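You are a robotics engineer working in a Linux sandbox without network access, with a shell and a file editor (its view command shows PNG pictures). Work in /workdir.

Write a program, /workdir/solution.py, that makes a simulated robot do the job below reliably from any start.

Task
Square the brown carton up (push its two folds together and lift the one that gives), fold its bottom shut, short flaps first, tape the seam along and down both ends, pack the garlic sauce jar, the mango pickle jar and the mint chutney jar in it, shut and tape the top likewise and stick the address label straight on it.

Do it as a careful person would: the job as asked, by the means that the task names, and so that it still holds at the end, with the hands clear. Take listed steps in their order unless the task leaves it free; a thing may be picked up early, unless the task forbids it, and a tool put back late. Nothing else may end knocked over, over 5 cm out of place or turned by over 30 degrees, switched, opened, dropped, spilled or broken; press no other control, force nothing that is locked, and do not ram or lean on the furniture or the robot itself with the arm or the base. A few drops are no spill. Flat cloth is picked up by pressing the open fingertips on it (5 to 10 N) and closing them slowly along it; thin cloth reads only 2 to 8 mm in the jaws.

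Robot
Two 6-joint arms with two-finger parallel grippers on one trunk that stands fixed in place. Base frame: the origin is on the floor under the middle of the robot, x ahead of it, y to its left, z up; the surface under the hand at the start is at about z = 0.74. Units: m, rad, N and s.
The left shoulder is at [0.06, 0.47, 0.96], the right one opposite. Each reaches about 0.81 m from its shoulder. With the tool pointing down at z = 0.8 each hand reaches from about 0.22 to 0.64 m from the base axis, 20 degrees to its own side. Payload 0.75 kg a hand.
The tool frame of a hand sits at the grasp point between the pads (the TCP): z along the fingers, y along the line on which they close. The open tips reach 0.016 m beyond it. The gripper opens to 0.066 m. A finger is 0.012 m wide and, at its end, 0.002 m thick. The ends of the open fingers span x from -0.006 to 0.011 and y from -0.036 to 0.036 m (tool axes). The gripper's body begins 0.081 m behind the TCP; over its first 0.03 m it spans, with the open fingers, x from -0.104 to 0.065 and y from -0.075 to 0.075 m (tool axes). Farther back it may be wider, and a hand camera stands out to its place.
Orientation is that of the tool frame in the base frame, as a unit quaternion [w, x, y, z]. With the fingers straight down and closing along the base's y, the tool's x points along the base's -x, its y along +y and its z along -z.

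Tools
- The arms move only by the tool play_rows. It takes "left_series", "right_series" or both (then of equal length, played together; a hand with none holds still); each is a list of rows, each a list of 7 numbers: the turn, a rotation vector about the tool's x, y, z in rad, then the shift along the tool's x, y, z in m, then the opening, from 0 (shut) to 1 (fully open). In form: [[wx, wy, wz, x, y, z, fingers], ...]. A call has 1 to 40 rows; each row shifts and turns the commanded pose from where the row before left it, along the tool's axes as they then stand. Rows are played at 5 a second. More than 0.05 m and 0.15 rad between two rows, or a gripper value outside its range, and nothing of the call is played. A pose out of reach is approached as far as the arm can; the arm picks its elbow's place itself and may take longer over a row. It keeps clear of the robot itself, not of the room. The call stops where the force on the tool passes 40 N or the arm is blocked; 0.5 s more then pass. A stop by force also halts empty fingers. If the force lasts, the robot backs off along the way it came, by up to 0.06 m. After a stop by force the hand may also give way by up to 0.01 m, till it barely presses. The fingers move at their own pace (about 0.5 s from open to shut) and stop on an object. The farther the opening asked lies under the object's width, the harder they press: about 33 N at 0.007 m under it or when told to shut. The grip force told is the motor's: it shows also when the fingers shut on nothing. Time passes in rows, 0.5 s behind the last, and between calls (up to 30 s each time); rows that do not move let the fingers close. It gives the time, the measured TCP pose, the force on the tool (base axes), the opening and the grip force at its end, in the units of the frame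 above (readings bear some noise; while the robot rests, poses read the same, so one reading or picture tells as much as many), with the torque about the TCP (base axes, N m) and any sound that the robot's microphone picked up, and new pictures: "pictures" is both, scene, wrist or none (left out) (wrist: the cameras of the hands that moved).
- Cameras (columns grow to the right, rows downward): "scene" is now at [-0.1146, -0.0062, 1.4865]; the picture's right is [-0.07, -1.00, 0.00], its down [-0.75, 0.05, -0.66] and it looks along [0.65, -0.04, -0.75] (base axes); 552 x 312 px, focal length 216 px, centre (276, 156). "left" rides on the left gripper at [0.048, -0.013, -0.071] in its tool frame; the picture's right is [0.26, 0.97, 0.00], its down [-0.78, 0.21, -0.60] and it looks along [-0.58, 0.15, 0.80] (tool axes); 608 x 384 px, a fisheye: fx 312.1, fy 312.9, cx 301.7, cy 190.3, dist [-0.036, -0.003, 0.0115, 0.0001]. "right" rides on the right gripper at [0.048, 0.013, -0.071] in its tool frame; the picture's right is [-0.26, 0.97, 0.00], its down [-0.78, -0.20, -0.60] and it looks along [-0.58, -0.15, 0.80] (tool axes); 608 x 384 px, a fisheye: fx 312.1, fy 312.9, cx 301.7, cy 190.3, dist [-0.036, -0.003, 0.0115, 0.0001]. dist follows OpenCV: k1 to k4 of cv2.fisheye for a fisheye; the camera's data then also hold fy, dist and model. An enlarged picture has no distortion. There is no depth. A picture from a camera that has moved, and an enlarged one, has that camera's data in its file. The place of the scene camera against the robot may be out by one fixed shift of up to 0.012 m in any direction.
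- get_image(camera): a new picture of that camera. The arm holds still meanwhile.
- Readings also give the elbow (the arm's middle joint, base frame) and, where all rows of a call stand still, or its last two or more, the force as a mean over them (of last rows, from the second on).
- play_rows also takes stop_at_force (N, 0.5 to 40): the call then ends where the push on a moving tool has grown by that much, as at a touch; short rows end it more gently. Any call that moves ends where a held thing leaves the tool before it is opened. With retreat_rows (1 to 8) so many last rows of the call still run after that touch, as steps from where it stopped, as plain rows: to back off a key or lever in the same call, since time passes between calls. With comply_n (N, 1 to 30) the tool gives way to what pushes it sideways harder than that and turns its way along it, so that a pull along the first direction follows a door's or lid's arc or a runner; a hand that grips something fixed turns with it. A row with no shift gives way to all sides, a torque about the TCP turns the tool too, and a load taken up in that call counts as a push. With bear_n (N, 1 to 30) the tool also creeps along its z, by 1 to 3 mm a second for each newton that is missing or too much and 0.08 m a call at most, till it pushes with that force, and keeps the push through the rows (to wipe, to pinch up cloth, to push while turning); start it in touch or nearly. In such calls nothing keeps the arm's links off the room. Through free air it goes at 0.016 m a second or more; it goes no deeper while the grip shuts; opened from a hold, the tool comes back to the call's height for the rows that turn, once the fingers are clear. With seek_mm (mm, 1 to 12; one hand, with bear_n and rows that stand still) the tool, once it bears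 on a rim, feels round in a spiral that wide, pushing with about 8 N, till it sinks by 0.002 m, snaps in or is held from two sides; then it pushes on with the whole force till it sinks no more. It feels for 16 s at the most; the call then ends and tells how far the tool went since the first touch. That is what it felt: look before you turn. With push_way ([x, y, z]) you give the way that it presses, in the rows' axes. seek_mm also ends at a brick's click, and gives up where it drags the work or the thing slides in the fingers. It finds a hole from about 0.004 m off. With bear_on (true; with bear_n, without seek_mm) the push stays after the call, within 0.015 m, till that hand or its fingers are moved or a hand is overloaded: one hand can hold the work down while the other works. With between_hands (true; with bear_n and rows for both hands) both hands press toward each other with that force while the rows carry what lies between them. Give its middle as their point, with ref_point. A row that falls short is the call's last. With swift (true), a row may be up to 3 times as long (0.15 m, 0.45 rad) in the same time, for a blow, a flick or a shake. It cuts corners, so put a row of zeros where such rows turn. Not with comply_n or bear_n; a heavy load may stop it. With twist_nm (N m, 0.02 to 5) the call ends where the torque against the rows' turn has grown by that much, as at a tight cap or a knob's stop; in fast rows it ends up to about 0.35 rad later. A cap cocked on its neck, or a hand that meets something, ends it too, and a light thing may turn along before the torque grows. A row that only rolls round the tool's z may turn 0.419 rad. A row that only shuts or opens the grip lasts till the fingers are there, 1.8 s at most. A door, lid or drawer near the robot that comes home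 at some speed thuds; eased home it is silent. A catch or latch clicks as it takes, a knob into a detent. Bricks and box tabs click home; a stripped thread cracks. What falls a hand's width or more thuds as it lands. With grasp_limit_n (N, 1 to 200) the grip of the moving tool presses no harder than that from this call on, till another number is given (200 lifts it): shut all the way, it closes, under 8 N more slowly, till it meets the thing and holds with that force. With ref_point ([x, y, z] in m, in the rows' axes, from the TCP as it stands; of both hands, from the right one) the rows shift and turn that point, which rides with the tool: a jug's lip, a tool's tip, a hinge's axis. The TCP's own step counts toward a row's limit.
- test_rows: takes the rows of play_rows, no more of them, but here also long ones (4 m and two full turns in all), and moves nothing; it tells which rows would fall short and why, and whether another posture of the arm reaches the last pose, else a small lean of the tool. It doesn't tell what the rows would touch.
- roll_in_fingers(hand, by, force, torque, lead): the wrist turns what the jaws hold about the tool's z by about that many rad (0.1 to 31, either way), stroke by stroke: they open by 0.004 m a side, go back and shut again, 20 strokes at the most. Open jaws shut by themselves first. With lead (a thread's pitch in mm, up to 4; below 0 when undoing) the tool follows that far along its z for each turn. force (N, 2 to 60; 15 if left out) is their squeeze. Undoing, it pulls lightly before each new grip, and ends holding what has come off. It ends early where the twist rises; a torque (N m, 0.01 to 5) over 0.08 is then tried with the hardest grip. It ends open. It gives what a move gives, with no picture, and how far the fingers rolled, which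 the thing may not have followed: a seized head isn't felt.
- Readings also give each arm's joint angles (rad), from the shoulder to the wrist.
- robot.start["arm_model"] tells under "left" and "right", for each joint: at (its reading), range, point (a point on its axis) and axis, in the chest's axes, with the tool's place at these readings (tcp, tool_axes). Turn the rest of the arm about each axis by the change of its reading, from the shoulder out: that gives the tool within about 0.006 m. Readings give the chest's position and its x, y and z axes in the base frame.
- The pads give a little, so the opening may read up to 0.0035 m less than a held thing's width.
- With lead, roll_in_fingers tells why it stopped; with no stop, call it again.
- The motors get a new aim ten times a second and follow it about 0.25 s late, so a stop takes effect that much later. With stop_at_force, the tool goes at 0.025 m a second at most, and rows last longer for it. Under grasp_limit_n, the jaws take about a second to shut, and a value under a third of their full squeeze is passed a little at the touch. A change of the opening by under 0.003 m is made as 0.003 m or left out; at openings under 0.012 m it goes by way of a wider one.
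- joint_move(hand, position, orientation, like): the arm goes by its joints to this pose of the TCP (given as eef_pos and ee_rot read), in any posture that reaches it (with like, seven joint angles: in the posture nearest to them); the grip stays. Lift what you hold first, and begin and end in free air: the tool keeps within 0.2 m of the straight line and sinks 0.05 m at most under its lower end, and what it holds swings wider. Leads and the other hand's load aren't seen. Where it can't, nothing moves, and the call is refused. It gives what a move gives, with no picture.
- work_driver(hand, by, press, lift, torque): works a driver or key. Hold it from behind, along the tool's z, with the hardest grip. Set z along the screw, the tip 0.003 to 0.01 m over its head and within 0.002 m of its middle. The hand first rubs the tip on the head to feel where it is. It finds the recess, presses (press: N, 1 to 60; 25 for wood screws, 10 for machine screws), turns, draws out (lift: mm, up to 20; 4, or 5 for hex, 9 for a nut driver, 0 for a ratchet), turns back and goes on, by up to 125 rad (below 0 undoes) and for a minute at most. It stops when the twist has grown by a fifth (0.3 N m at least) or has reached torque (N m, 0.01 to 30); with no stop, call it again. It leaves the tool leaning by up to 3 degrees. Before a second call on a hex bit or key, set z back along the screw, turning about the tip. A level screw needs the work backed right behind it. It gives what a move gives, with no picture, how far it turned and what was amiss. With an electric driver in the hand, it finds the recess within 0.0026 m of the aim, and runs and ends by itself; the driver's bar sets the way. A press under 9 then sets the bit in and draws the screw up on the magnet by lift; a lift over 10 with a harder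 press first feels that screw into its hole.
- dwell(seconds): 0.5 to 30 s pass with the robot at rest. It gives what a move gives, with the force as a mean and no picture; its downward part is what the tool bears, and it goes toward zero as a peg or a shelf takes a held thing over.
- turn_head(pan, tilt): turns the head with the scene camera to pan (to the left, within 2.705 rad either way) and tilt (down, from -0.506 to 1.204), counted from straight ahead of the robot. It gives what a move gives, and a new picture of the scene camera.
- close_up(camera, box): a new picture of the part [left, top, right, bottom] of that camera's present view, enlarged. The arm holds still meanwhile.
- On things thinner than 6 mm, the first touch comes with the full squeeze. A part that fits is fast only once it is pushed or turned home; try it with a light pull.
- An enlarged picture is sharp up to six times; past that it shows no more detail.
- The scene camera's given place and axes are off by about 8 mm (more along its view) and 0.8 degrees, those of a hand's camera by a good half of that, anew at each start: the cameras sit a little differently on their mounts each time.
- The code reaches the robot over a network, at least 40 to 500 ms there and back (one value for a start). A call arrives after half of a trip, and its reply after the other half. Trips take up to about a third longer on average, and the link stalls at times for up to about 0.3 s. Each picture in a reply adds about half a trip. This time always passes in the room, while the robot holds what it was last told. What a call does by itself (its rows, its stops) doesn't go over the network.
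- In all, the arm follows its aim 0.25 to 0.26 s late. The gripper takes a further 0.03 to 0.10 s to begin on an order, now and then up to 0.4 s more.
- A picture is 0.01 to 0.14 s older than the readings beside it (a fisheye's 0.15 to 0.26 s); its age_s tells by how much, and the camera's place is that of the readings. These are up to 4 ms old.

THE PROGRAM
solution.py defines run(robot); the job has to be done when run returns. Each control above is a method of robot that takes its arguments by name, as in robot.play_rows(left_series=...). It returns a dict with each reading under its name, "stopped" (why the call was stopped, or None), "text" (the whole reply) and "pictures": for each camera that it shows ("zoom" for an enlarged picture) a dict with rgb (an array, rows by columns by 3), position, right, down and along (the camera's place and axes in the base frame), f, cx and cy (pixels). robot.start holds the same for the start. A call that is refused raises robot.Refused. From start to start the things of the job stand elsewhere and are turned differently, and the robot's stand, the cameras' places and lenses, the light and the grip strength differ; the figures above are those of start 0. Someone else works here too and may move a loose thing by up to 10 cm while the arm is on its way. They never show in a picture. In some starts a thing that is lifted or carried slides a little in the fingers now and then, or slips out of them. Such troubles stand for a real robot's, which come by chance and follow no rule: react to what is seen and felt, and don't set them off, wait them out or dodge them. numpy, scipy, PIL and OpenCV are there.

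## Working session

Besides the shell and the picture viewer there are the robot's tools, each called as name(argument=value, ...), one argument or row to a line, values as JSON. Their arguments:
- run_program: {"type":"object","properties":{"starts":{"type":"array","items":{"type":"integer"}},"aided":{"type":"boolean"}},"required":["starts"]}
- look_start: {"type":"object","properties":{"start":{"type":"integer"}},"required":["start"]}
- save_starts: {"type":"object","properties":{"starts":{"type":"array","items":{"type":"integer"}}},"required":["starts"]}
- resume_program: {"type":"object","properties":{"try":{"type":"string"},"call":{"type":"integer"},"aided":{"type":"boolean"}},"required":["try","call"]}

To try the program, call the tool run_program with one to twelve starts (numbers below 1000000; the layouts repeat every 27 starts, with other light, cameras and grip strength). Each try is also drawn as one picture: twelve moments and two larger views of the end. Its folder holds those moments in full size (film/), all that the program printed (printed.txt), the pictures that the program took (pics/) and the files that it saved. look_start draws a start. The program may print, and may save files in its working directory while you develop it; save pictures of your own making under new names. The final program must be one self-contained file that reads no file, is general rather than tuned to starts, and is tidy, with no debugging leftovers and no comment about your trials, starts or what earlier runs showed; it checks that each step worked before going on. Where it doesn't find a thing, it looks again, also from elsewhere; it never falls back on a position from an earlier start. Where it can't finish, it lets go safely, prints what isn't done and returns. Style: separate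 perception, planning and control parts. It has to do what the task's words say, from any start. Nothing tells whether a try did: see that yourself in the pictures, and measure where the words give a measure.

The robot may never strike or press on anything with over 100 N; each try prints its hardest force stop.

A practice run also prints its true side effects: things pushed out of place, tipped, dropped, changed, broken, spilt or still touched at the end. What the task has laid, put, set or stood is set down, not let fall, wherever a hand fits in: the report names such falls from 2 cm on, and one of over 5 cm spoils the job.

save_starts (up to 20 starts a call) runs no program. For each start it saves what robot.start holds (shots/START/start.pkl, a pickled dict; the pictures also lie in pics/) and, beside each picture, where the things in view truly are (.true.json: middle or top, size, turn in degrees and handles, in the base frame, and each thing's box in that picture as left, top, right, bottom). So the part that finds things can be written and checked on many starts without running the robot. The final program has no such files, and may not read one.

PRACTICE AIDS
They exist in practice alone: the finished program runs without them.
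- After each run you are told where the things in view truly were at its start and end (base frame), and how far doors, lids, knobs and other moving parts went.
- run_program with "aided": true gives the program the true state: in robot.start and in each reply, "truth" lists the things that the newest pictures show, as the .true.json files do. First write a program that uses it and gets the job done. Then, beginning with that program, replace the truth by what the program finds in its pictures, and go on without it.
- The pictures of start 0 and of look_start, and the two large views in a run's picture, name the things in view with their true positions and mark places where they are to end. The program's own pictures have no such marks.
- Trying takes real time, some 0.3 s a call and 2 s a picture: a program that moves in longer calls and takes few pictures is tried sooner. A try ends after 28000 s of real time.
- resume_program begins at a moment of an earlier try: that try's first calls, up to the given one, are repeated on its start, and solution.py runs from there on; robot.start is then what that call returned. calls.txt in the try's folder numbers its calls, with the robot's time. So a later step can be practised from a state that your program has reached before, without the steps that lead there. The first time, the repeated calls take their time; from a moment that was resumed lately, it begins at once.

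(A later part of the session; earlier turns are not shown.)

run_program(
  starts=[3997,3998,4001,4004,4007,4010,4012,4014,4016,4018,4019,4021],
  aided=false,
)

```text
start 3997: the program ran to its end; ended at 1518 s after 748 calls; force stops 0; side effects: none; picture: runs/101_start3997/film.png
truly, at the start (base frame, m): brown carton middle [0.475, -0.11, 0.742], turned -97.0 degrees; garlic sauce jar middle [0.437, 0.245, 0.782], turned -115.0 degrees; brown carton inside top [0.431, -0.105, 0.813], turned -97.0 degrees; mango pickle jar middle [0.403, 0.172, 0.782], turned -115.0 degrees; mint chutney jar middle [0.369, 0.1, 0.782], turned -115.0 degrees; address label middle [0.591, 0.178, 0.815], turned -105.0 degrees; brown carton left bottom flap middle [0.397, -0.065, 0.748], turned to 0.0 degrees (shut 90.0, open 0.0); brown carton front bottom flap middle [0.389, -0.099, 0.742], turned to 0.0 degrees (shut 90.0, open 0.0); brown carton back bottom flap middle [0.372, -0.238, 0.751], turned to 0.0 degrees (shut 90.0, open 0.0); brown carton left wall middle [0.479, -0.075, 0.748], turned to 2.0 degrees (shut 90.0, open 0.0); preserves board middle [0.403, 0.172, 0.744], turned -115.0 degrees; brown carton back wall middle [0.458, -0.249, 0.751], turned to 178.0 degrees (shut 90.0, open 0.0); brown carton left top flap middle [0.561, -0.085, 0.748], turned to 0.0 degrees (shut 90.0, open 0.0); brown carton front top flap middle [0.561, -0.12, 0.742], turned to 0.0 degrees (shut 90.0, open 0.0); brown carton back top flap middle [0.544, -0.259, 0.751], turned to 0.0 degrees (shut 90.0, open 0.0); label feeder middle [0.623, 0.17, 0.777], turned -105.0 degrees
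truly, at the end (base frame, m): brown carton middle [0.447, -0.084, 0.792], turned -45.0 degrees; garlic sauce jar middle [0.385, -0.077, 0.78], turned -81.0 degrees; address label middle [0.375, -0.154, 0.845], turned -135.0 degrees; striped tea towel middle [0.016, 0.63, 0.987], its own corners [[0.157, 0.637, 0.862], [-0.118, 0.643, 0.861], [-0.118, 0.621, 0.87], [0.155, 0.625, 0.869]], 6% lying open; brown carton back top flap middle [0.368, -0.157, 0.843], turned to 90.0 degrees (shut 90.0, open 0.0); brown carton back wall middle [0.342, -0.183, 0.792], turned to 88.2 degrees (shut 90.0, open 0.0); brown carton right top flap middle [0.446, -0.183, 0.839], turned to 89.9 degrees (shut 90.0, open 0.0); red tape gun middle [0.476, -0.518, 0.769], turned 18.0 degrees; brown carton right wall middle [0.47, -0.209, 0.792], turned to 91.8 degrees (shut 90.0, open 0.0); brown carton left top flap middle [0.344, -0.084, 0.839], turned to 89.8 degrees (shut 90.0, open 0.0); brown carton front top flap middle [0.422, -0.11, 0.843], turned to 90.2 degrees (shut 90.0, open 0.0); preserves board middle [0.403, 0.172, 0.744], turned -115.0 degrees
truly, parts that move: brown carton left bottom flap turns from 90 (shut) to 0 (open) degrees: 0 at the start, 0 to 90 on the way, 89.7 at the end; brown carton front bottom flap turns from 90 (shut) to 0 (open) degrees: 0 at the start, 0 to 90.3 on the way, 90 at the end; brown carton back bottom flap turns from 90 (shut) to 0 (open) degrees: 0 at the start, -0.5 to 90.3 on the way, 90 at the end; brown carton left wall turns from 90 (shut) to 0 (open) degrees: 2 at the start, 2 to 135 on the way, 91.8 at the end; brown carton back wall turns from 90 (shut) to 0 (open) degrees: 178 at the start, 45 to 178 on the way, 88.2 at the end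; brown carton left top flap turns from 90 (shut) to 0 (open) degrees: 0 at the start, 0 to 90 on the way, 89.8 at the end; brown carton front top flap turns from 90 (shut) to 0 (open) degrees: 0 at the start, -1.6 to 90.3 on the way, 90.2 at the end; brown carton back top flap turns from 90 (shut) to 0 (open) degrees: 0 at the start, -1.4 to 90.3 on the way, 90 at the end
The carton is packed, taped and labelled.

start 3998: the program ran to its end; ended at 1415 s after 649 calls; force stops 0; side effects: none; picture: runs/101_start3998/film.png
truly, at the start (base frame, m): brown carton middle [0.498, -0.118, 0.742], turned -84.0 degrees; garlic sauce jar middle [0.422, 0.124, 0.782], turned 80.0 degrees; brown carton inside top [0.454, -0.123, 0.813], turned -84.0 degrees; mango pickle jar middle [0.435, 0.203, 0.782], turned 80.0 degrees; mint chutney jar middle [0.449, 0.281, 0.782], turned 80.0 degrees; address label middle [0.618, 0.12, 0.815], turned -68.0 degrees; preserves board middle [0.435, 0.203, 0.744], turned 80.0 degrees; brown carton left bottom flap middle [0.412, -0.091, 0.748], turned to 0.0 degrees (shut 90.0, open 0.0); brown carton front bottom flap middle [0.412, -0.127, 0.742], turned to 0.0 degrees (shut 90.0, open 0.0); brown carton left wall middle [0.494, -0.083, 0.748], turned to 2.0 degrees (shut 90.0, open 0.0); brown carton back bottom flap middle [0.426, -0.266, 0.751], turned to 0.0 degrees (shut 90.0, open 0.0); brown carton back wall middle [0.512, -0.257, 0.751], turned to 178.0 degrees (shut 90.0, open 0.0); label feeder middle [0.649, 0.132, 0.777], turned -68.0 degrees; brown carton left top flap middle [0.576, -0.075, 0.748], turned to 0.0 degrees (shut 90.0, open 0.0); brown carton front top flap middle [0.584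, -0.109, 0.742], turned to 0.0 degrees (shut 90.0, open 0.0); brown carton back top flap middle [0.598, -0.249, 0.751], turned to 0.0 degrees (shut 90.0, open 0.0)
truly, at the end (base frame, m): brown carton middle [0.446, -0.073, 0.792], turned -44.0 degrees; brown carton inside top [0.396, -0.125, 0.748], turned -44.0 degrees; mint chutney jar middle [0.386, -0.066, 0.78], turned -178.0 degrees; address label middle [0.43, -0.102, 0.845], turned -131.0 degrees; striped tea towel middle [0.066, 0.63, 0.987], its own corners [[0.207, 0.637, 0.862], [-0.068, 0.643, 0.861], [-0.068, 0.621, 0.87], [0.205, 0.625, 0.869]], 6% lying open; brown carton back top flap middle [0.372, -0.152, 0.843], turned to 89.8 degrees (shut 90.0, open 0.0); brown carton back wall middle [0.347, -0.177, 0.792], turned to 90.5 degrees (shut 90.0, open 0.0); brown carton right top flap middle [0.448, -0.175, 0.839], turned to 89.9 degrees (shut 90.0, open 0.0); brown carton right wall middle [0.473, -0.199, 0.792], turned to 89.5 degrees (shut 90.0, open 0.0); brown carton left top flap middle [0.345, -0.076, 0.839], turned to 89.9 degrees (shut 90.0, open 0.0); brown carton front top flap middle [0.421, -0.099, 0.843], turned to 90.2 degrees (shut 90.0, open 0.0); red tape gun middle [0.524, -0.5, 0.769], turned 19.0 degrees; preserves board middle [0.436, 0.202, 0.744], turned 80.0 degrees
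truly, parts that move: brown carton left bottom flap turns from 90 (shut) to 0 (open) degrees: 0 at the start, 0 to 94.2 on the way, 89.7 at the end; brown carton front bottom flap turns from 90 (shut) to 0 (open) degrees: 0 at the start, 0 to 90.3 on the way, 90 at the end; brown carton left wall turns from 90 (shut) to 0 (open) degrees: 2 at the start, 2 to 135 on the way, 89.5 at the end; brown carton back bottom flap turns from 90 (shut) to 0 (open) degrees: 0 at the start, -1.3 to 90.3 on the way, 90 at the end; brown carton back wall turns from 90 (shut) to 0 (open) degrees: 178 at the start, 45 to 178 on the way, 90.5 at the end; brown carton left top flap turns from 90 (shut) to 0 (open) degrees: 0 at the start, 0 to 90 on the way, 89.9 at the end; brown carton front top flap turns from 90 (shut) to 0 (open) degrees: 0 at the start, -1 to 90.3 on the way, 90.2 at the end; brown carton back top flap turns from 90 (shut) to 0 (open) degrees: 0 at the start, -1.3 to 90.3 on the way, 89.8 at the end
The carton is packed, taped and labelled.

start 4001: the program ran to its end; ended at 706 s after 363 calls; force stops 1, the hardest at 40 N; side effects: none; picture: runs/101_start4001/film.png
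truly, at the start (base frame, m): brown carton middle [0.456, -0.091, 0.742], turned -88.0 degrees; garlic sauce jar middle [0.414, 0.3, 0.782], turned -101.0 degrees; brown carton inside top [0.411, -0.093, 0.813], turned -88.0 degrees; mango pickle jar middle [0.398, 0.222, 0.782], turned -101.0 degrees; mint chutney jar middle [0.382, 0.144, 0.782], turned -101.0 degrees; address label middle [0.523, 0.158, 0.815], turned -84.0 degrees; brown carton left bottom flap middle [0.372, -0.059, 0.748], turned to 0.0 degrees (shut 90.0, open 0.0); preserves board middle [0.398, 0.222, 0.744], turned -101.0 degrees; brown carton front bottom flap middle [0.37, -0.094, 0.742], turned to 0.0 degrees (shut 90.0, open 0.0); brown carton left wall middle [0.455, -0.056, 0.748], turned to 2.0 degrees (shut 90.0, open 0.0); label feeder middle [0.556, 0.162, 0.777], turned -84.0 degrees; brown carton back bottom flap middle [0.374, -0.234, 0.751], turned to 0.0 degrees (shut 90.0, open 0.0); brown carton back wall middle [0.46, -0.231, 0.751], turned to 178.0 degrees (shut 90.0, open 0.0); brown carton left top flap middle [0.537, -0.054, 0.748], turned to 0.0 degrees (shut 90.0, open 0.0); brown carton front top flap middle [0.542, -0.089, 0.742], turned to 0.0 degrees (shut 90.0, open 0.0); red napkin middle [0.578, 0.477, 0.755], its own corners [[0.609, 0.51, 0.741], [0.659, 0.46, 0.741], [0.622, 0.399, 0.741], [0.486, 0.552, 0.741]], 32% lying open
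truly, at the end (base frame, m): brown carton middle [0.293, -0.159, 0.861], turned -72.0 degrees; garlic sauce jar middle [0.414, 0.3, 0.782], turned -101.0 degrees; brown carton inside top [0.361, -0.136, 0.906], turned -72.0 degrees; mango pickle jar middle [0.398, 0.222, 0.782], turned -101.0 degrees; mint chutney jar middle [0.382, 0.144, 0.782], turned -101.0 degrees; address label middle [0.523, 0.158, 0.815], turned -84.0 degrees; brown carton right bottom flap middle [0.383, -0.204, 0.908], turned to 89.9 degrees (shut 90.0, open 0.0); brown carton right wall middle [0.394, -0.238, 0.861], turned to 89.7 degrees (shut 90.0, open 0.0); brown carton front bottom flap middle [0.327, -0.148, 0.912], turned to 90.1 degrees (shut 90.0, open 0.0); brown carton back bottom flap middle [0.395, -0.126, 0.912], turned to 90.2 degrees (shut 90.0, open 0.0); red tape gun middle [0.435, -0.415, 0.769], turned 14.0 degrees; brown carton right top flap middle [0.394, -0.238, 0.779], turned to -0.0 degrees (shut 90.0, open 0.0); striped tea towel middle [-0.034, 0.68, 0.987], its own corners [[0.107, 0.687, 0.862], [-0.168, 0.693, 0.861], [-0.168, 0.671, 0.87], [0.105, 0.675, 0.869]], 6% lying open; brown carton left bottom flap middle [0.339, -0.069, 0.908], turned to 89.9 degrees (shut 90.0, open 0.0); brown carton front top flap middle [0.293, -0.159, 0.775], turned to 0.1 degrees (shut 90.0, open 0.0); brown carton back wall middle [0.429, -0.115, 0.861], turned to 90.3 degrees (shut 90.0, open 0.0)
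truly, parts that move: brown carton left bottom flap turns from 90 (shut) to 0 (open) degrees: 0 at the start, 0 to 90 on the way, 89.9 at the end; brown carton front bottom flap turns from 90 (shut) to 0 (open) degrees: 0 at the start, 0 to 90.3 on the way, 90.1 at the end; brown carton left wall turns from 90 (shut) to 0 (open) degrees: 2 at the start, 2 to 135 on the way, 89.7 at the end; brown carton back bottom flap turns from 90 (shut) to 0 (open) degrees: 0 at the start, -0.6 to 90.3 on the way, 90.2 at the end; brown carton back wall turns from 90 (shut) to 0 (open) degrees: 178 at the start, 45 to 178 on the way, 90.3 at the end; brown carton left top flap turns from 90 (shut) to 0 (open) degrees: 0 at the start, 0 to 0 on the way, 0 at the end; brown carton front top flap turns from 90 (shut) to 0 (open) degrees: 0 at the start, -0.1 to 1.3 on the way, 0.1 at the end; brown carton right bottom flap turns from 90 (shut) to 0 (open) degrees: -0 at the start, -0.2 to 90 on the way, 89.9 at the end
Trouble in turning the carton over: stopped in row 24 (left hand): the force on the tool passed its limit at 40 N (the readings are from after the stop)
Trouble in turning the carton over: a pose was out of reach
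Trouble in turning the carton over: a pose was out of reach
Trouble in turning the carton over: a pose was out of reach
Trouble in turning the carton over: a pose was out of reach
Trouble in turning the carton over: a pose was out of reach
Trouble in turning the carton over: a pose was out of reach
Not done: turning the carton over, packing the jars, folding the top shut, taping the top, sticking the label on

start 4004: the program ran to its end; ended at 1072 s after 568 calls; force stops 0; side effects: none; picture: runs/101_start4004/film.png
truly, at the start (base frame, m): brown carton middle [0.453, -0.021, 0.742], turned -78.0 degrees; garlic sauce jar middle [0.312, 0.176, 0.782], turned 76.0 degrees; brown carton inside top [0.409, -0.03, 0.813], turned -78.0 degrees; mango pickle jar middle [0.331, 0.254, 0.782], turned 76.0 degrees; mint chutney jar middle [0.35, 0.331, 0.782], turned 76.0 degrees; address label middle [0.515, 0.35, 0.815], turned -123.0 degrees; brown carton left bottom flap middle [0.365, -0.003, 0.748], turned to 0.0 degrees (shut 90.0, open 0.0); brown carton front bottom flap middle [0.368, -0.039, 0.742], turned to 0.0 degrees (shut 90.0, open 0.0); brown carton left wall middle [0.446, 0.014, 0.748], turned to 2.0 degrees (shut 90.0, open 0.0); brown carton back bottom flap middle [0.397, -0.176, 0.751], turned to 0.0 degrees (shut 90.0, open 0.0); brown carton left top flap middle [0.526, 0.031, 0.748], turned to 0.0 degrees (shut 90.0, open 0.0); brown carton front top flap middle [0.537, -0.003, 0.742], turned to 0.0 degrees (shut 90.0, open 0.0); brown carton back wall middle [0.482, -0.158, 0.751], turned to 178.0 degrees (shut 90.0, open 0.0); brown carton back top flap middle [0.566, -0.14, 0.751], turned to 0.0 degrees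 (shut 90.0, open 0.0); preserves board middle [0.331, 0.254, 0.744], turned 76.0 degrees; label feeder middle [0.542, 0.332, 0.777], turned -123.0 degrees
truly, at the end (base frame, m): brown carton middle [0.444, -0.074, 0.792], turned -44.0 degrees; garlic sauce jar middle [0.371, -0.149, 0.776], turned 3.0 degrees; mint chutney jar middle [0.379, -0.068, 0.78], turned -153.0 degrees; address label middle [0.419, -0.098, 0.845], turned -134.0 degrees; brown carton back top flap middle [0.369, -0.152, 0.843], turned to 89.8 degrees (shut 90.0, open 0.0); preserves board middle [0.331, 0.254, 0.744], turned 76.0 degrees; brown carton back wall middle [0.344, -0.178, 0.792], turned to 90.5 degrees (shut 90.0, open 0.0); red tape gun middle [0.444, -0.345, 0.769], turned 3.0 degrees; brown carton right top flap middle [0.445, -0.176, 0.839], turned to 89.9 degrees (shut 90.0, open 0.0); brown carton right wall middle [0.471, -0.201, 0.792], turned to 89.5 degrees (shut 90.0, open 0.0); brown carton left top flap middle [0.343, -0.076, 0.839], turned to 89.9 degrees (shut 90.0, open 0.0); brown carton front top flap middle [0.419, -0.1, 0.843], turned to 90.3 degrees (shut 90.0, open 0.0); label feeder middle [0.542, 0.332, 0.777], turned -123.0 degrees
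truly, parts that move: brown carton left bottom flap turns from 90 (shut) to 0 (open) degrees: 0 at the start, 0 to 90 on the way, 89.7 at the end; brown carton front bottom flap turns from 90 (shut) to 0 (open) degrees: 0 at the start, 0 to 90.3 on the way, 90 at the end; brown carton left wall turns from 90 (shut) to 0 (open) degrees: 2 at the start, 2 to 135 on the way, 89.5 at the end; brown carton back bottom flap turns from 90 (shut) to 0 (open) degrees: 0 at the start, -0.2 to 90.3 on the way, 90 at the end; brown carton left top flap turns from 90 (shut) to 0 (open) degrees: 0 at the start, 0 to 90 on the way, 89.9 at the end; brown carton front top flap turns from 90 (shut) to 0 (open) degrees: 0 at the start, -0.6 to 90.3 on the way, 90.3 at the end; brown carton back wall turns from 90 (shut) to 0 (open) degrees: 178 at the start, 45 to 178 on the way, 90.5 at the end; brown carton back top flap turns from 90 (shut) to 0 (open) degrees: 0 at the start, -2 to 90.3 on the way, 89.8 at the end
The carton is packed, taped and labelled.

start 4007: the program ran to its end; ended at 1206 s after 623 calls; force stops 0; side effects: none; picture: runs/101_start4007/film.png
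truly, at the start (base frame, m): brown carton middle [0.438, -0.055, 0.742], turned -65.0 degrees; garlic sauce jar middle [0.37, 0.392, 0.782], turned -102.0 degrees; brown carton inside top [0.398, -0.074, 0.813], turned -65.0 degrees; mango pickle jar middle [0.353, 0.314, 0.782], turned -102.0 degrees; mint chutney jar middle [0.336, 0.235, 0.782], turned -102.0 degrees; address label middle [0.529, 0.258, 0.815], turned -111.0 degrees; brown carton left bottom flap middle [0.349, -0.058, 0.748], turned to 0.0 degrees (shut 90.0, open 0.0); brown carton left wall middle [0.423, -0.023, 0.748], turned to 2.0 degrees (shut 90.0, open 0.0); brown carton front bottom flap middle [0.36, -0.091, 0.742], turned to 0.0 degrees (shut 90.0, open 0.0); brown carton left top flap middle [0.498, 0.011, 0.748], turned to 0.0 degrees (shut 90.0, open 0.0); preserves board middle [0.353, 0.314, 0.744], turned -102.0 degrees; brown carton front top flap middle [0.517, -0.019, 0.742], turned to 0.0 degrees (shut 90.0, open 0.0); brown carton back bottom flap middle [0.418, -0.218, 0.751], turned to 0.0 degrees (shut 90.0, open 0.0); brown carton back wall middle [0.497, -0.182, 0.751], turned to 178.0 degrees (shut 90.0, open 0.0); label feeder middle [0.56, 0.246, 0.777], turned -111.0 degrees; brown carton back top flap middle [0.575, -0.146, 0.751], turned to 0.0 degrees (shut 90.0, open 0.0)
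truly, at the end (base frame, m): brown carton middle [0.44, -0.083, 0.792], turned -45.0 degrees; garlic sauce jar middle [0.377, -0.074, 0.78], turned 180.0 degrees; address label middle [0.414, -0.11, 0.845], turned -134.0 degrees; preserves board middle [0.353, 0.314, 0.744], turned -102.0 degrees; brown carton back top flap middle [0.364, -0.16, 0.843], turned to 89.8 degrees (shut 90.0, open 0.0); red tape gun middle [0.424, -0.429, 0.769], turned 11.0 degrees; brown carton back wall middle [0.339, -0.186, 0.792], turned to 90.4 degrees (shut 90.0, open 0.0); brown carton right top flap middle [0.44, -0.185, 0.839], turned to 89.9 degrees (shut 90.0, open 0.0); brown carton right wall middle [0.465, -0.21, 0.792], turned to 89.6 degrees (shut 90.0, open 0.0); brown carton left top flap middle [0.339, -0.084, 0.839], turned to 89.9 degrees (shut 90.0, open 0.0); brown carton front top flap middle [0.415, -0.109, 0.843], turned to 90.2 degrees (shut 90.0, open 0.0)
truly, parts that move: brown carton left bottom flap turns from 90 (shut) to 0 (open) degrees: 0 at the start, 0 to 90 on the way, 89.7 at the end; brown carton left wall turns from 90 (shut) to 0 (open) degrees: 2 at the start, 2 to 135 on the way, 89.6 at the end; brown carton front bottom flap turns from 90 (shut) to 0 (open) degrees: 0 at the start, 0 to 90.3 on the way, 90 at the end; brown carton left top flap turns from 90 (shut) to 0 (open) degrees: 0 at the start, 0 to 90 on the way, 89.9 at the end; brown carton front top flap turns from 90 (shut) to 0 (open) degrees: 0 at the start, -1.3 to 90.3 on the way, 90.2 at the end; brown carton back bottom flap turns from 90 (shut) to 0 (open) degrees: 0 at the start, 0 to 90.3 on the way, 90 at the end; brown carton back wall turns from 90 (shut) to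 0 (open) degrees: 178 at the start, 45 to 178 on the way, 90.4 at the end; brown carton back top flap turns from 90 (shut) to 0 (open) degrees: 0 at the start, -1 to 90.3 on the way, 89.8 at the end
The carton is packed, taped and labelled.

start 4010: the program ran to its end; ended at 1151 s after 570 calls; force stops 0; side effects: none; picture: runs/101_start4010/film.png
truly, at the start (base frame, m): brown carton middle [0.464, -0.107, 0.742], turned -76.0 degrees; garlic sauce jar middle [0.375, 0.195, 0.782], turned 65.0 degrees; brown carton inside top [0.421, -0.118, 0.813], turned -76.0 degrees; mango pickle jar middle [0.409, 0.267, 0.782], turned 65.0 degrees; mint chutney jar middle [0.443, 0.34, 0.782], turned 65.0 degrees; address label middle [0.572, 0.134, 0.815], turned -94.0 degrees; brown carton left bottom flap middle [0.376, -0.093, 0.748], turned to 0.0 degrees (shut 90.0, open 0.0); brown carton front bottom flap middle [0.38, -0.128, 0.742], turned to 0.0 degrees (shut 90.0, open 0.0); brown carton left wall middle [0.456, -0.073, 0.748], turned to 2.0 degrees (shut 90.0, open 0.0); brown carton left top flap middle [0.536, -0.053, 0.748], turned to 0.0 degrees (shut 90.0, open 0.0); brown carton back bottom flap middle [0.414, -0.264, 0.751], turned to 0.0 degrees (shut 90.0, open 0.0); brown carton front top flap middle [0.548, -0.086, 0.742], turned to 0.0 degrees (shut 90.0, open 0.0); brown carton back wall middle [0.498, -0.243, 0.751], turned to 178.0 degrees (shut 90.0, open 0.0); preserves board middle [0.409, 0.267, 0.744], turned 65.0 degrees; brown carton back top flap middle [0.582, -0.222, 0.751], turned to 0.0 degrees (shut 90.0, open 0.0); label feeder middle [0.605, 0.132, 0.777], turned -94.0 degrees
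truly, at the end (base frame, m): brown carton middle [0.441, -0.074, 0.792], turned -44.0 degrees; mint chutney jar middle [0.379, -0.067, 0.78], turned 141.0 degrees; address label middle [0.419, -0.101, 0.845], turned -133.0 degrees; striped tea towel middle [0.016, 0.63, 0.987], its own corners [[0.157, 0.637, 0.862], [-0.118, 0.643, 0.861], [-0.118, 0.621, 0.87], [0.156, 0.625, 0.869]], 6% lying open; brown carton back top flap middle [0.367, -0.153, 0.843], turned to 89.8 degrees (shut 90.0, open 0.0); brown carton back wall middle [0.342, -0.179, 0.792], turned to 90.4 degrees (shut 90.0, open 0.0); brown carton right top flap middle [0.443, -0.176, 0.839], turned to 89.8 degrees (shut 90.0, open 0.0); preserves board middle [0.409, 0.268, 0.744], turned 65.0 degrees; red tape gun middle [0.491, -0.486, 0.769], turned -13.0 degrees; brown carton right wall middle [0.469, -0.201, 0.792], turned to 89.6 degrees (shut 90.0, open 0.0); brown carton left top flap middle [0.34, -0.078, 0.839], turned to 89.8 degrees (shut 90.0, open 0.0); brown carton front top flap middle [0.416, -0.1, 0.843], turned to 90.1 degrees (shut 90.0, open 0.0)
truly, parts that move: brown carton left bottom flap turns from 90 (shut) to 0 (open) degrees: 0 at the start, 0 to 90 on the way, 89.7 at the end; brown carton front bottom flap turns from 90 (shut) to 0 (open) degrees: 0 at the start, 0 to 90.3 on the way, 90 at the end; brown carton left wall turns from 90 (shut) to 0 (open) degrees: 2 at the start, 2 to 135 on the way, 89.6 at the end; brown carton left top flap turns from 90 (shut) to 0 (open) degrees: 0 at the start, 0 to 90 on the way, 89.8 at the end; brown carton back bottom flap turns from 90 (shut) to 0 (open) degrees: 0 at the start, -1.3 to 90.3 on the way, 90 at the end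; brown carton front top flap turns from 90 (shut) to 0 (open) degrees: 0 at the start, -1.4 to 90.2 on the way, 90.1 at the end; brown carton back wall turns from 90 (shut) to 0 (open) degrees: 178 at the start, 45 to 178 on the way, 90.4 at the end; brown carton back top flap turns from 90 (shut) to 0 (open) degrees: 0 at the start, -4.3 to 90.3 on the way, 89.8 at the end
The carton is packed, taped and labelled.

start 4012: the program ran to its end; ended at 1120 s after 572 calls; force stops 0; side effects: none; picture: runs/101_start4012/film.png
truly, at the start (base frame, m): brown carton middle [0.429, -0.054, 0.742], turned -112.0 degrees; garlic sauce jar middle [0.403, 0.251, 0.782], turned 137.0 degrees; brown carton inside top [0.387, -0.037, 0.813], turned -112.0 degrees; mango pickle jar middle [0.345, 0.305, 0.782], turned 137.0 degrees; mint chutney jar middle [0.286, 0.36, 0.782], turned 137.0 degrees; address label middle [0.527, 0.186, 0.815], turned -99.0 degrees; brown carton left bottom flap middle [0.366, 0.01, 0.748], turned to 0.0 degrees (shut 90.0, open 0.0); brown carton front bottom flap middle [0.349, -0.021, 0.742], turned to 0.0 degrees (shut 90.0, open 0.0); brown carton back bottom flap middle [0.295, -0.15, 0.751], turned to 0.0 degrees (shut 90.0, open 0.0); preserves board middle [0.345, 0.305, 0.744], turned 137.0 degrees; brown carton left wall middle [0.442, -0.021, 0.748], turned to 2.0 degrees (shut 90.0, open 0.0); brown carton back wall middle [0.375, -0.183, 0.751], turned to 178.0 degrees (shut 90.0, open 0.0); brown carton left top flap middle [0.518, -0.053, 0.748], turned to 0.0 degrees (shut 90.0, open 0.0); brown carton front top flap middle [0.508, -0.087, 0.742], turned to 0.0 degrees (shut 90.0, open 0.0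); label feeder middle [0.559, 0.181, 0.777], turned -99.0 degrees; brown carton back top flap middle [0.455, -0.216, 0.751], turned to 0.0 degrees (shut 90.0, open 0.0)
truly, at the end (base frame, m): brown carton middle [0.436, -0.083, 0.792], turned -46.0 degrees; mint chutney jar middle [0.375, -0.069, 0.78], turned -18.0 degrees; address label middle [0.411, -0.109, 0.845], turned -135.0 degrees; preserves board middle [0.344, 0.305, 0.744], turned 137.0 degrees; brown carton back top flap middle [0.359, -0.159, 0.843], turned to 90.0 degrees (shut 90.0, open 0.0); red tape gun middle [0.439, -0.389, 0.769], turned 3.0 degrees; brown carton back wall middle [0.334, -0.184, 0.792], turned to 90.4 degrees (shut 90.0, open 0.0); brown carton right top flap middle [0.434, -0.184, 0.839], turned to 89.9 degrees (shut 90.0, open 0.0); striped tea towel middle [-0.034, 0.68, 0.987], its own corners [[0.107, 0.687, 0.862], [-0.168, 0.693, 0.861], [-0.168, 0.671, 0.87], [0.106, 0.675, 0.869]], 6% lying open; brown carton right wall middle [0.459, -0.21, 0.792], turned to 89.6 degrees (shut 90.0, open 0.0); brown carton left top flap middle [0.335, -0.082, 0.839], turned to 89.9 degrees (shut 90.0, open 0.0); brown carton front top flap middle [0.41, -0.108, 0.843], turned to 90.3 degrees (shut 90.0, open 0.0)
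truly, parts that move: brown carton left bottom flap turns from 90 (shut) to 0 (open) degrees: 0 at the start, 0 to 90 on the way, 89.7 at the end; brown carton front bottom flap turns from 90 (shut) to 0 (open) degrees: 0 at the start, 0 to 90.3 on the way, 90 at the end; brown carton back bottom flap turns from 90 (shut) to 0 (open) degrees: 0 at the start, 0 to 90.3 on the way, 90 at the end; brown carton left wall turns from 90 (shut) to 0 (open) degrees: 2 at the start, 2 to 135 on the way, 89.6 at the end; brown carton back wall turns from 90 (shut) to 0 (open) degrees: 178 at the start, 45 to 178 on the way, 90.4 at the end; brown carton left top flap turns from 90 (shut) to 0 (open) degrees: 0 at the start, 0 to 90 on the way, 89.9 at the end; brown carton front top flap turns from 90 (shut) to 0 (open) degrees: 0 at the start, -1.2 to 90.3 on the way, 90.3 at the end; brown carton back top flap turns from 90 (shut) to 0 (open) degrees: 0 at the start, -3 to 90.3 on the way, 90 at the end
Trouble in taping the bottom: the tape gun has slipped out of the right hand
The carton is packed, taped and labelled.

start 4014: the program ran to its end; ended at 839 s after 404 calls; force stops 0; side effects: parcel garlic was dropped, not set down; garlic sauce jar was let fall 8 cm into its place; picture: runs/101_start4014/film.png
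truly, at the start (base frame, m): brown carton middle [0.459, -0.13, 0.742], turned -109.0 degrees; garlic sauce jar middle [0.478, 0.107, 0.782], turned -176.0 degrees; brown carton inside top [0.416, -0.116, 0.813], turned -109.0 degrees; mango pickle jar middle [0.398, 0.101, 0.782], turned -176.0 degrees; mint chutney jar middle [0.318, 0.095, 0.782], turned -176.0 degrees; address label middle [0.593, 0.193, 0.815], turned -96.0 degrees; preserves board middle [0.398, 0.101, 0.744], turned -176.0 degrees; label feeder middle [0.626, 0.189, 0.777], turned -96.0 degrees; brown carton left bottom flap middle [0.392, -0.071, 0.748], turned to 0.0 degrees (shut 90.0, open 0.0); brown carton front bottom flap middle [0.377, -0.103, 0.742], turned to 0.0 degrees (shut 90.0, open 0.0); brown carton back bottom flap middle [0.332, -0.235, 0.751], turned to 0.0 degrees (shut 90.0, open 0.0); brown carton left wall middle [0.47, -0.097, 0.748], turned to 2.0 degrees (shut 90.0, open 0.0); brown carton back wall middle [0.414, -0.263, 0.751], turned to 178.0 degrees (shut 90.0, open 0.0); brown carton left top flap middle [0.548, -0.124, 0.748], turned to 0.0 degrees (shut 90.0, open 0.0); red napkin middle [0.628, 0.426, 0.755], its own corners [[0.659, 0.46, 0.741], [0.709, 0.41, 0.741], [0.672, 0.348, 0.741], [0.536, 0.502, 0.741]], 32% lying open; brown carton front top flap middle [0.54, -0.158, 0.742], turned to 0.0 degrees (shut 90.0, open 0.0)
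truly, at the end (base frame, m): brown carton middle [0.478, -0.163, 0.792], turned -76.0 degrees; garlic sauce jar middle [0.448, 0.048, 0.772], turned 146.0 degrees; mango pickle jar middle [0.456, -0.219, 0.78], turned 179.0 degrees; address label middle [0.593, 0.193, 0.815], turned -96.0 degrees; brown carton right top flap middle [0.435, -0.285, 0.875], turned to -0.6 degrees (shut 90.0, open 0.0); brown carton back top flap middle [0.339, -0.199, 0.879], turned to 0.4 degrees (shut 90.0, open 0.0); striped tea towel middle [0.016, 0.63, 0.987], its own corners [[0.157, 0.637, 0.862], [-0.118, 0.643, 0.861], [-0.118, 0.621, 0.87], [0.156, 0.625, 0.869]], 6% lying open; brown carton right wall middle [0.435, -0.284, 0.792], turned to 89.5 degrees (shut 90.0, open 0.0); brown carton back wall middle [0.339, -0.199, 0.792], turned to 90.5 degrees (shut 90.0, open 0.0); red tape gun middle [0.462, -0.468, 0.769], turned -10.0 degrees; brown carton front top flap middle [0.478, -0.163, 0.879], turned to 0.1 degrees (shut 90.0, open 0.0); brown carton right bottom flap middle [0.426, -0.25, 0.745], turned to 89.8 degrees (shut 90.0, open 0.0); brown carton left top flap middle [0.382, -0.077, 0.875], turned to 0.0 degrees (shut 90.0, open 0.0)
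truly, parts that move: brown carton left bottom flap turns from 90 (shut) to 0 (open) degrees: 0 at the start, 0 to 90 on the way, 89.8 at the end; brown carton front bottom flap turns from 90 (shut) to 0 (open) degrees: 0 at the start, 0 to 90.4 on the way, 90.1 at the end; brown carton back bottom flap turns from 90 (shut) to 0 (open) degrees: 0 at the start, -0.8 to 90.4 on the way, 90.1 at the end; brown carton left wall turns from 90 (shut) to 0 (open) degrees: 2 at the start, 2 to 135 on the way, 89.5 at the end; brown carton back wall turns from 90 (shut) to 0 (open) degrees: 178 at the start, 45 to 178 on the way, 90.5 at the end; brown carton left top flap turns from 90 (shut) to 0 (open) degrees: 0 at the start, 0 to 0 on the way, 0 at the end; brown carton front top flap turns from 90 (shut) to 0 (open) degrees: 0 at the start, 0 to 1.7 on the way, 0.1 at the end; brown carton back top flap turns from 90 (shut) to 0 (open) degrees: 0 at the start, -1.9 to 0.8 on the way, 0.4 at the end
Trouble in packing the jars: the garlic sauce jar has slipped out of the left hand
Trouble in packing the jars: the garlic sauce jar is not to be seen
Trouble in packing the jars: the garlic sauce jar is not to be seen
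Trouble in packing the jars: the garlic sauce jar is not to be seen
Trouble in packing the jars: the garlic sauce jar is not to be seen
Trouble in packing the jars: the garlic sauce jar is not to be seen
Trouble in packing the jars: the garlic sauce jar is not to be seen
Not done: packing the jars, folding the top shut, taping the top, sticking the label on

start 4016: the program ran to its end; ended at 1055 s after 519 calls; force stops 0; side effects: none; picture: runs/101_start4016/film.png
truly, at the start (base frame, m): brown carton middle [0.511, -0.093, 0.742], turned -127.0 degrees; garlic sauce jar middle [0.422, 0.144, 0.782], turned 77.0 degrees; brown carton inside top [0.476, -0.066, 0.813], turned -127.0 degrees; mango pickle jar middle [0.44, 0.223, 0.782], turned 77.0 degrees; mint chutney jar middle [0.457, 0.301, 0.782], turned 77.0 degrees; address label middle [0.601, 0.229, 0.815], turned -62.0 degrees; preserves board middle [0.44, 0.223, 0.744], turned 77.0 degrees; brown carton back bottom flap middle [0.358, -0.153, 0.751], turned to 0.0 degrees (shut 90.0, open 0.0); label feeder middle [0.631, 0.244, 0.777], turned -62.0 degrees; brown carton front bottom flap middle [0.442, -0.041, 0.742], turned to 0.0 degrees (shut 90.0, open 0.0); brown carton right bottom flap middle [0.341, -0.184, 0.744], turned to -0.0 degrees (shut 90.0, open 0.0); brown carton left bottom flap middle [0.466, -0.015, 0.748], turned to 0.0 degrees (shut 90.0, open 0.0); brown carton back wall middle [0.428, -0.205, 0.751], turned to 178.0 degrees (shut 90.0, open 0.0); brown carton left wall middle [0.532, -0.065, 0.748], turned to 2.0 degrees (shut 90.0, open 0.0); brown carton back top flap middle [0.497, -0.256, 0.751], turned to 0.0 degrees (shut 90.0, open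 0.0); red napkin middle [0.628, 0.476, 0.755], its own corners [[0.659, 0.51, 0.741], [0.709, 0.46, 0.741], [0.672, 0.398, 0.741], [0.536, 0.552, 0.741]], 32% lying open
truly, at the end (base frame, m): brown carton middle [0.438, -0.076, 0.792], turned -44.0 degrees; mint chutney jar middle [0.377, -0.067, 0.78], turned 133.0 degrees; address label middle [0.414, -0.101, 0.845], turned -133.0 degrees; brown carton back top flap middle [0.365, -0.155, 0.843], turned to 89.9 degrees (shut 90.0, open 0.0); brown carton back wall middle [0.34, -0.181, 0.792], turned to 90.6 degrees (shut 90.0, open 0.0); red tape gun middle [0.457, -0.445, 0.769], turned -16.0 degrees; brown carton right top flap middle [0.441, -0.177, 0.839], turned to 89.9 degrees (shut 90.0, open 0.0); brown carton right wall middle [0.467, -0.202, 0.792], turned to 89.4 degrees (shut 90.0, open 0.0); brown carton left top flap middle [0.338, -0.079, 0.839], turned to 89.9 degrees (shut 90.0, open 0.0); brown carton front top flap middle [0.414, -0.101, 0.843], turned to 90.3 degrees (shut 90.0, open 0.0); preserves board middle [0.44, 0.222, 0.744], turned 77.0 degrees
truly, parts that move: brown carton back bottom flap turns from 90 (shut) to 0 (open) degrees: 0 at the start, -0.3 to 90.3 on the way, 90 at the end; brown carton front bottom flap turns from 90 (shut) to 0 (open) degrees: 0 at the start, 0 to 90.3 on the way, 90 at the end; brown carton right bottom flap turns from 90 (shut) to 0 (open) degrees: -0 at the start, -0.1 to 96.5 on the way, 89.7 at the end; brown carton left bottom flap turns from 90 (shut) to 0 (open) degrees: 0 at the start, 0 to 90 on the way, 89.7 at the end; brown carton back wall turns from 90 (shut) to 0 (open) degrees: 178 at the start, 45 to 178 on the way, 90.6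 at the end; brown carton left wall turns from 90 (shut) to 0 (open) degrees: 2 at the start, 2 to 135 on the way, 89.4 at the end; brown carton back top flap turns from 90 (shut) to 0 (open) degrees: 0 at the start, -1.6 to 90.3 on the way, 89.9 at the end; brown carton right wall turns from 90 (shut) to 0 (open) degrees: 2 at the start, 2 to 90.1 on the way, 89.4 at the end
The carton is packed, taped and labelled.

start 4018: the program ran to its end; ended at 1258 s after 584 calls; force stops 0; side effects: none; picture: runs/101_start4018/film.png
truly, at the start (base frame, m): brown carton middle [0.449, -0.103, 0.742], turned -82.0 degrees; garlic sauce jar middle [0.356, 0.08, 0.782], turned 76.0 degrees; brown carton inside top [0.405, -0.109, 0.813], turned -82.0 degrees; mango pickle jar middle [0.375, 0.157, 0.782], turned 76.0 degrees; mint chutney jar middle [0.394, 0.235, 0.782], turned 76.0 degrees; address label middle [0.533, 0.276, 0.815], turned -114.0 degrees; preserves board middle [0.375, 0.157, 0.744], turned 76.0 degrees; label feeder middle [0.563, 0.263, 0.777], turned -114.0 degrees; brown carton left bottom flap middle [0.363, -0.079, 0.748], turned to 0.0 degrees (shut 90.0, open 0.0); brown carton front bottom flap middle [0.364, -0.114, 0.742], turned to 0.0 degrees (shut 90.0, open 0.0); brown carton left wall middle [0.445, -0.068, 0.748], turned to 2.0 degrees (shut 90.0, open 0.0); brown carton back bottom flap middle [0.382, -0.253, 0.751], turned to 0.0 degrees (shut 90.0, open 0.0); brown carton left top flap middle [0.526, -0.057, 0.748], turned to 0.0 degrees (shut 90.0, open 0.0); brown carton back wall middle [0.468, -0.241, 0.751], turned to 178.0 degrees (shut 90.0, open 0.0); brown carton front top flap middle [0.535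, -0.091, 0.742], turned to 0.0 degrees (shut 90.0, open 0.0); red napkin middle [0.578, 0.476, 0.755], its own corners [[0.609, 0.51, 0.741], [0.659, 0.46, 0.741], [0.622, 0.398, 0.741], [0.486, 0.552, 0.741]], 32% lying open
truly, at the end (base frame, m): brown carton middle [0.445, -0.082, 0.792], turned -44.0 degrees; mint chutney jar middle [0.388, -0.072, 0.78], turned -136.0 degrees; address label middle [0.419, -0.106, 0.845], turned -134.0 degrees; brown carton back top flap middle [0.37, -0.16, 0.843], turned to 89.7 degrees (shut 90.0, open 0.0); red tape gun middle [0.438, -0.452, 0.769], turned 8.0 degrees; brown carton back wall middle [0.345, -0.185, 0.792], turned to 90.4 degrees (shut 90.0, open 0.0); brown carton right top flap middle [0.446, -0.183, 0.839], turned to 89.7 degrees (shut 90.0, open 0.0); striped tea towel middle [-0.034, 0.68, 0.987], its own corners [[0.107, 0.687, 0.862], [-0.168, 0.693, 0.861], [-0.168, 0.671, 0.87], [0.106, 0.675, 0.869]], 6% lying open; brown carton right wall middle [0.471, -0.208, 0.792], turned to 89.6 degrees (shut 90.0, open 0.0); brown carton left top flap middle [0.344, -0.084, 0.839], turned to 89.7 degrees (shut 90.0, open 0.0); brown carton front top flap middle [0.42, -0.107, 0.843], turned to 90.0 degrees (shut 90.0, open 0.0); preserves board middle [0.375, 0.157, 0.744], turned 76.0 degrees
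truly, parts that move: brown carton left bottom flap turns from 90 (shut) to 0 (open) degrees: 0 at the start, 0 to 90 on the way, 89.7 at the end; brown carton front bottom flap turns from 90 (shut) to 0 (open) degrees: 0 at the start, 0 to 90.3 on the way, 90 at the end; brown carton left wall turns from 90 (shut) to 0 (open) degrees: 2 at the start, 2 to 135 on the way, 89.6 at the end; brown carton back bottom flap turns from 90 (shut) to 0 (open) degrees: 0 at the start, -1.1 to 90.3 on the way, 90 at the end; brown carton left top flap turns from 90 (shut) to 0 (open) degrees: 0 at the start, 0 to 90 on the way, 89.7 at the end; brown carton back wall turns from 90 (shut) to 0 (open) degrees: 178 at the start, 45 to 178 on the way, 90.4 at the end; brown carton front top flap turns from 90 (shut) to 0 (open) degrees: 0 at the start, -0.6 to 90.1 on the way, 90 at the end; brown carton right bottom flap turns from 90 (shut) to 0 (open) degrees: -0 at the start, -0.1 to 90.1 on the way, 89.7 at the end
The carton is packed, taped and labelled.

start 4019: the program ran to its end; ended at 1106 s after 565 calls; force stops 0; side effects: none; picture: runs/101_start4019/film.png
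truly, at the start (base frame, m): brown carton middle [0.402, -0.087, 0.742], turned -63.0 degrees; garlic sauce jar middle [0.391, 0.136, 0.782], turned 107.0 degrees; brown carton inside top [0.362, -0.107, 0.813], turned -63.0 degrees; mango pickle jar middle [0.367, 0.212, 0.782], turned 107.0 degrees; mint chutney jar middle [0.344, 0.289, 0.782], turned 107.0 degrees; address label middle [0.519, 0.273, 0.815], turned -103.0 degrees; brown carton left bottom flap middle [0.312, -0.093, 0.748], turned to 0.0 degrees (shut 90.0, open 0.0); brown carton left wall middle [0.386, -0.056, 0.748], turned to 2.0 degrees (shut 90.0, open 0.0); brown carton front bottom flap middle [0.324, -0.126, 0.742], turned to 0.0 degrees (shut 90.0, open 0.0); brown carton left top flap middle [0.46, -0.019, 0.748], turned to 0.0 degrees (shut 90.0, open 0.0); brown carton front top flap middle [0.479, -0.048, 0.742], turned to 0.0 degrees (shut 90.0, open 0.0); brown carton back bottom flap middle [0.387, -0.251, 0.751], turned to 0.0 degrees (shut 90.0, open 0.0); brown carton back wall middle [0.464, -0.212, 0.751], turned to 178.0 degrees (shut 90.0, open 0.0); preserves board middle [0.367, 0.212, 0.744], turned 107.0 degrees; brown carton back top flap middle [0.541, -0.174, 0.751], turned to 0.0 degrees (shut 90.0, open 0.0); label feeder middle [0.551, 0.265, 0.777], turned -103.0 degrees
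truly, at the end (base frame, m): brown carton middle [0.448, -0.08, 0.792], turned -45.0 degrees; brown carton inside top [0.398, -0.132, 0.748], turned -45.0 degrees; mint chutney jar middle [0.388, -0.064, 0.78], turned -153.0 degrees; address label middle [0.422, -0.105, 0.845], turned -134.0 degrees; red tape gun middle [0.427, -0.387, 0.769], turned -15.0 degrees; brown carton back top flap middle [0.372, -0.157, 0.843], turned to 89.9 degrees (shut 90.0, open 0.0); brown carton back wall middle [0.347, -0.183, 0.792], turned to 90.0 degrees (shut 90.0, open 0.0); brown carton right top flap middle [0.448, -0.181, 0.839], turned to 89.8 degrees (shut 90.0, open 0.0); preserves board middle [0.367, 0.212, 0.744], turned 107.0 degrees; brown carton right wall middle [0.473, -0.207, 0.792], turned to 90.0 degrees (shut 90.0, open 0.0); brown carton left top flap middle [0.347, -0.082, 0.839], turned to 89.8 degrees (shut 90.0, open 0.0); brown carton front top flap middle [0.423, -0.106, 0.843], turned to 90.2 degrees (shut 90.0, open 0.0); striped tea towel middle [-0.034, 0.73, 0.987], its own corners [[0.107, 0.737, 0.862], [-0.168, 0.743, 0.861], [-0.168, 0.721, 0.87], [0.105, 0.725, 0.869]], 6% lying open
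truly, parts that move: brown carton left bottom flap turns from 90 (shut) to 0 (open) degrees: 0 at the start, 0 to 90 on the way, 89.7 at the end; brown carton left wall turns from 90 (shut) to 0 (open) degrees: 2 at the start, 2 to 135 on the way, 90 at the end; brown carton front bottom flap turns from 90 (shut) to 0 (open) degrees: 0 at the start, 0 to 90.3 on the way, 90 at the end; brown carton left top flap turns from 90 (shut) to 0 (open) degrees: 0 at the start, 0 to 90 on the way, 89.8 at the end; brown carton front top flap turns from 90 (shut) to 0 (open) degrees: 0 at the start, -1.3 to 90.3 on the way, 90.2 at the end; brown carton back bottom flap turns from 90 (shut) to 0 (open) degrees: 0 at the start, 0 to 90.3 on the way, 90 at the end; brown carton back wall turns from 90 (shut) to 0 (open) degrees: 178 at the start, 45 to 178 on the way, 90 at the end; brown carton back top flap turns from 90 (shut) to 0 (open) degrees: 0 at the start, -2.5 to 90.3 on the way, 89.9 at the end
The carton is packed, taped and labelled.

start 4021: the program ran to its end; ended at 1037 s after 576 calls; force stops 0; side effects: none; picture: runs/101_start4021/film.png
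truly, at the start (base frame, m): brown carton middle [0.438, -0.071, 0.742], turned -93.0 degrees; garlic sauce jar middle [0.345, 0.298, 0.782], turned -52.0 degrees; brown carton inside top [0.394, -0.069, 0.813], turned -93.0 degrees; mango pickle jar middle [0.394, 0.235, 0.782], turned -52.0 degrees; mint chutney jar middle [0.443, 0.172, 0.782], turned -52.0 degrees; address label middle [0.594, 0.259, 0.815], turned -104.0 degrees; brown carton left bottom flap middle [0.357, -0.032, 0.748], turned to 0.0 degrees (shut 90.0, open 0.0); brown carton front bottom flap middle [0.352, -0.067, 0.742], turned to 0.0 degrees (shut 90.0, open 0.0); brown carton left wall middle [0.44, -0.036, 0.748], turned to 2.0 degrees (shut 90.0, open 0.0); brown carton back bottom flap middle [0.345, -0.207, 0.751], turned to 0.0 degrees (shut 90.0, open 0.0); brown carton left top flap middle [0.522, -0.04, 0.748], turned to 0.0 degrees (shut 90.0, open 0.0); brown carton back wall middle [0.431, -0.211, 0.751], turned to 178.0 degrees (shut 90.0, open 0.0); brown carton front top flap middle [0.524, -0.075, 0.742], turned to 0.0 degrees (shut 90.0, open 0.0); preserves board middle [0.394, 0.235, 0.744], turned -52.0 degrees; label feeder middle [0.626, 0.251, 0.777], turned -104.0 degrees; brown carton back top flap middle [0.518, -0.215, 0.751], turned to 0.0 degrees (shut 90.0, open 0.0)
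truly, at the end (base frame, m): brown carton middle [0.44, -0.084, 0.792], turned -45.0 degrees; garlic sauce jar middle [0.38, -0.076, 0.78], turned -42.0 degrees; address label middle [0.415, -0.108, 0.845], turned -135.0 degrees; striped tea towel middle [0.016, 0.68, 0.987], its own corners [[0.157, 0.687, 0.862], [-0.118, 0.693, 0.861], [-0.118, 0.671, 0.87], [0.156, 0.675, 0.869]], 6% lying open; brown carton back top flap middle [0.364, -0.16, 0.843], turned to 89.8 degrees (shut 90.0, open 0.0); brown carton back wall middle [0.338, -0.185, 0.792], turned to 90.2 degrees (shut 90.0, open 0.0); brown carton right top flap middle [0.439, -0.185, 0.839], turned to 89.9 degrees (shut 90.0, open 0.0); red tape gun middle [0.463, -0.437, 0.769], turned 8.0 degrees; preserves board middle [0.395, 0.235, 0.744], turned -52.0 degrees; brown carton right wall middle [0.464, -0.21, 0.792], turned to 89.8 degrees (shut 90.0, open 0.0); brown carton left top flap middle [0.339, -0.084, 0.839], turned to 89.9 degrees (shut 90.0, open 0.0); brown carton front top flap middle [0.415, -0.109, 0.843], turned to 90.2 degrees (shut 90.0, open 0.0)
truly, parts that move: brown carton left bottom flap turns from 90 (shut) to 0 (open) degrees: 0 at the start, 0 to 98.4 on the way, 89.7 at the end; brown carton front bottom flap turns from 90 (shut) to 0 (open) degrees: 0 at the start, 0 to 90.3 on the way, 90 at the end; brown carton left wall turns from 90 (shut) to 0 (open) degrees: 2 at the start, 2 to 135 on the way, 89.8 at the end; brown carton back bottom flap turns from 90 (shut) to 0 (open) degrees: 0 at the start, 0 to 90.3 on the way, 90 at the end; brown carton left top flap turns from 90 (shut) to 0 (open) degrees: 0 at the start, 0 to 90 on the way, 89.9 at the end; brown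 carton back wall turns from 90 (shut) to 0 (open) degrees: 178 at the start, 45 to 178 on the way, 90.2 at the end; brown carton front top flap turns from 90 (shut) to 0 (open) degrees: 0 at the start, -0.8 to 90.3 on the way, 90.2 at the end; brown carton back top flap turns from 90 (shut) to 0 (open) degrees: 0 at the start, -1.8 to 90.3 on the way, 89.8 at the end
The carton is packed, taped and labelled.
```

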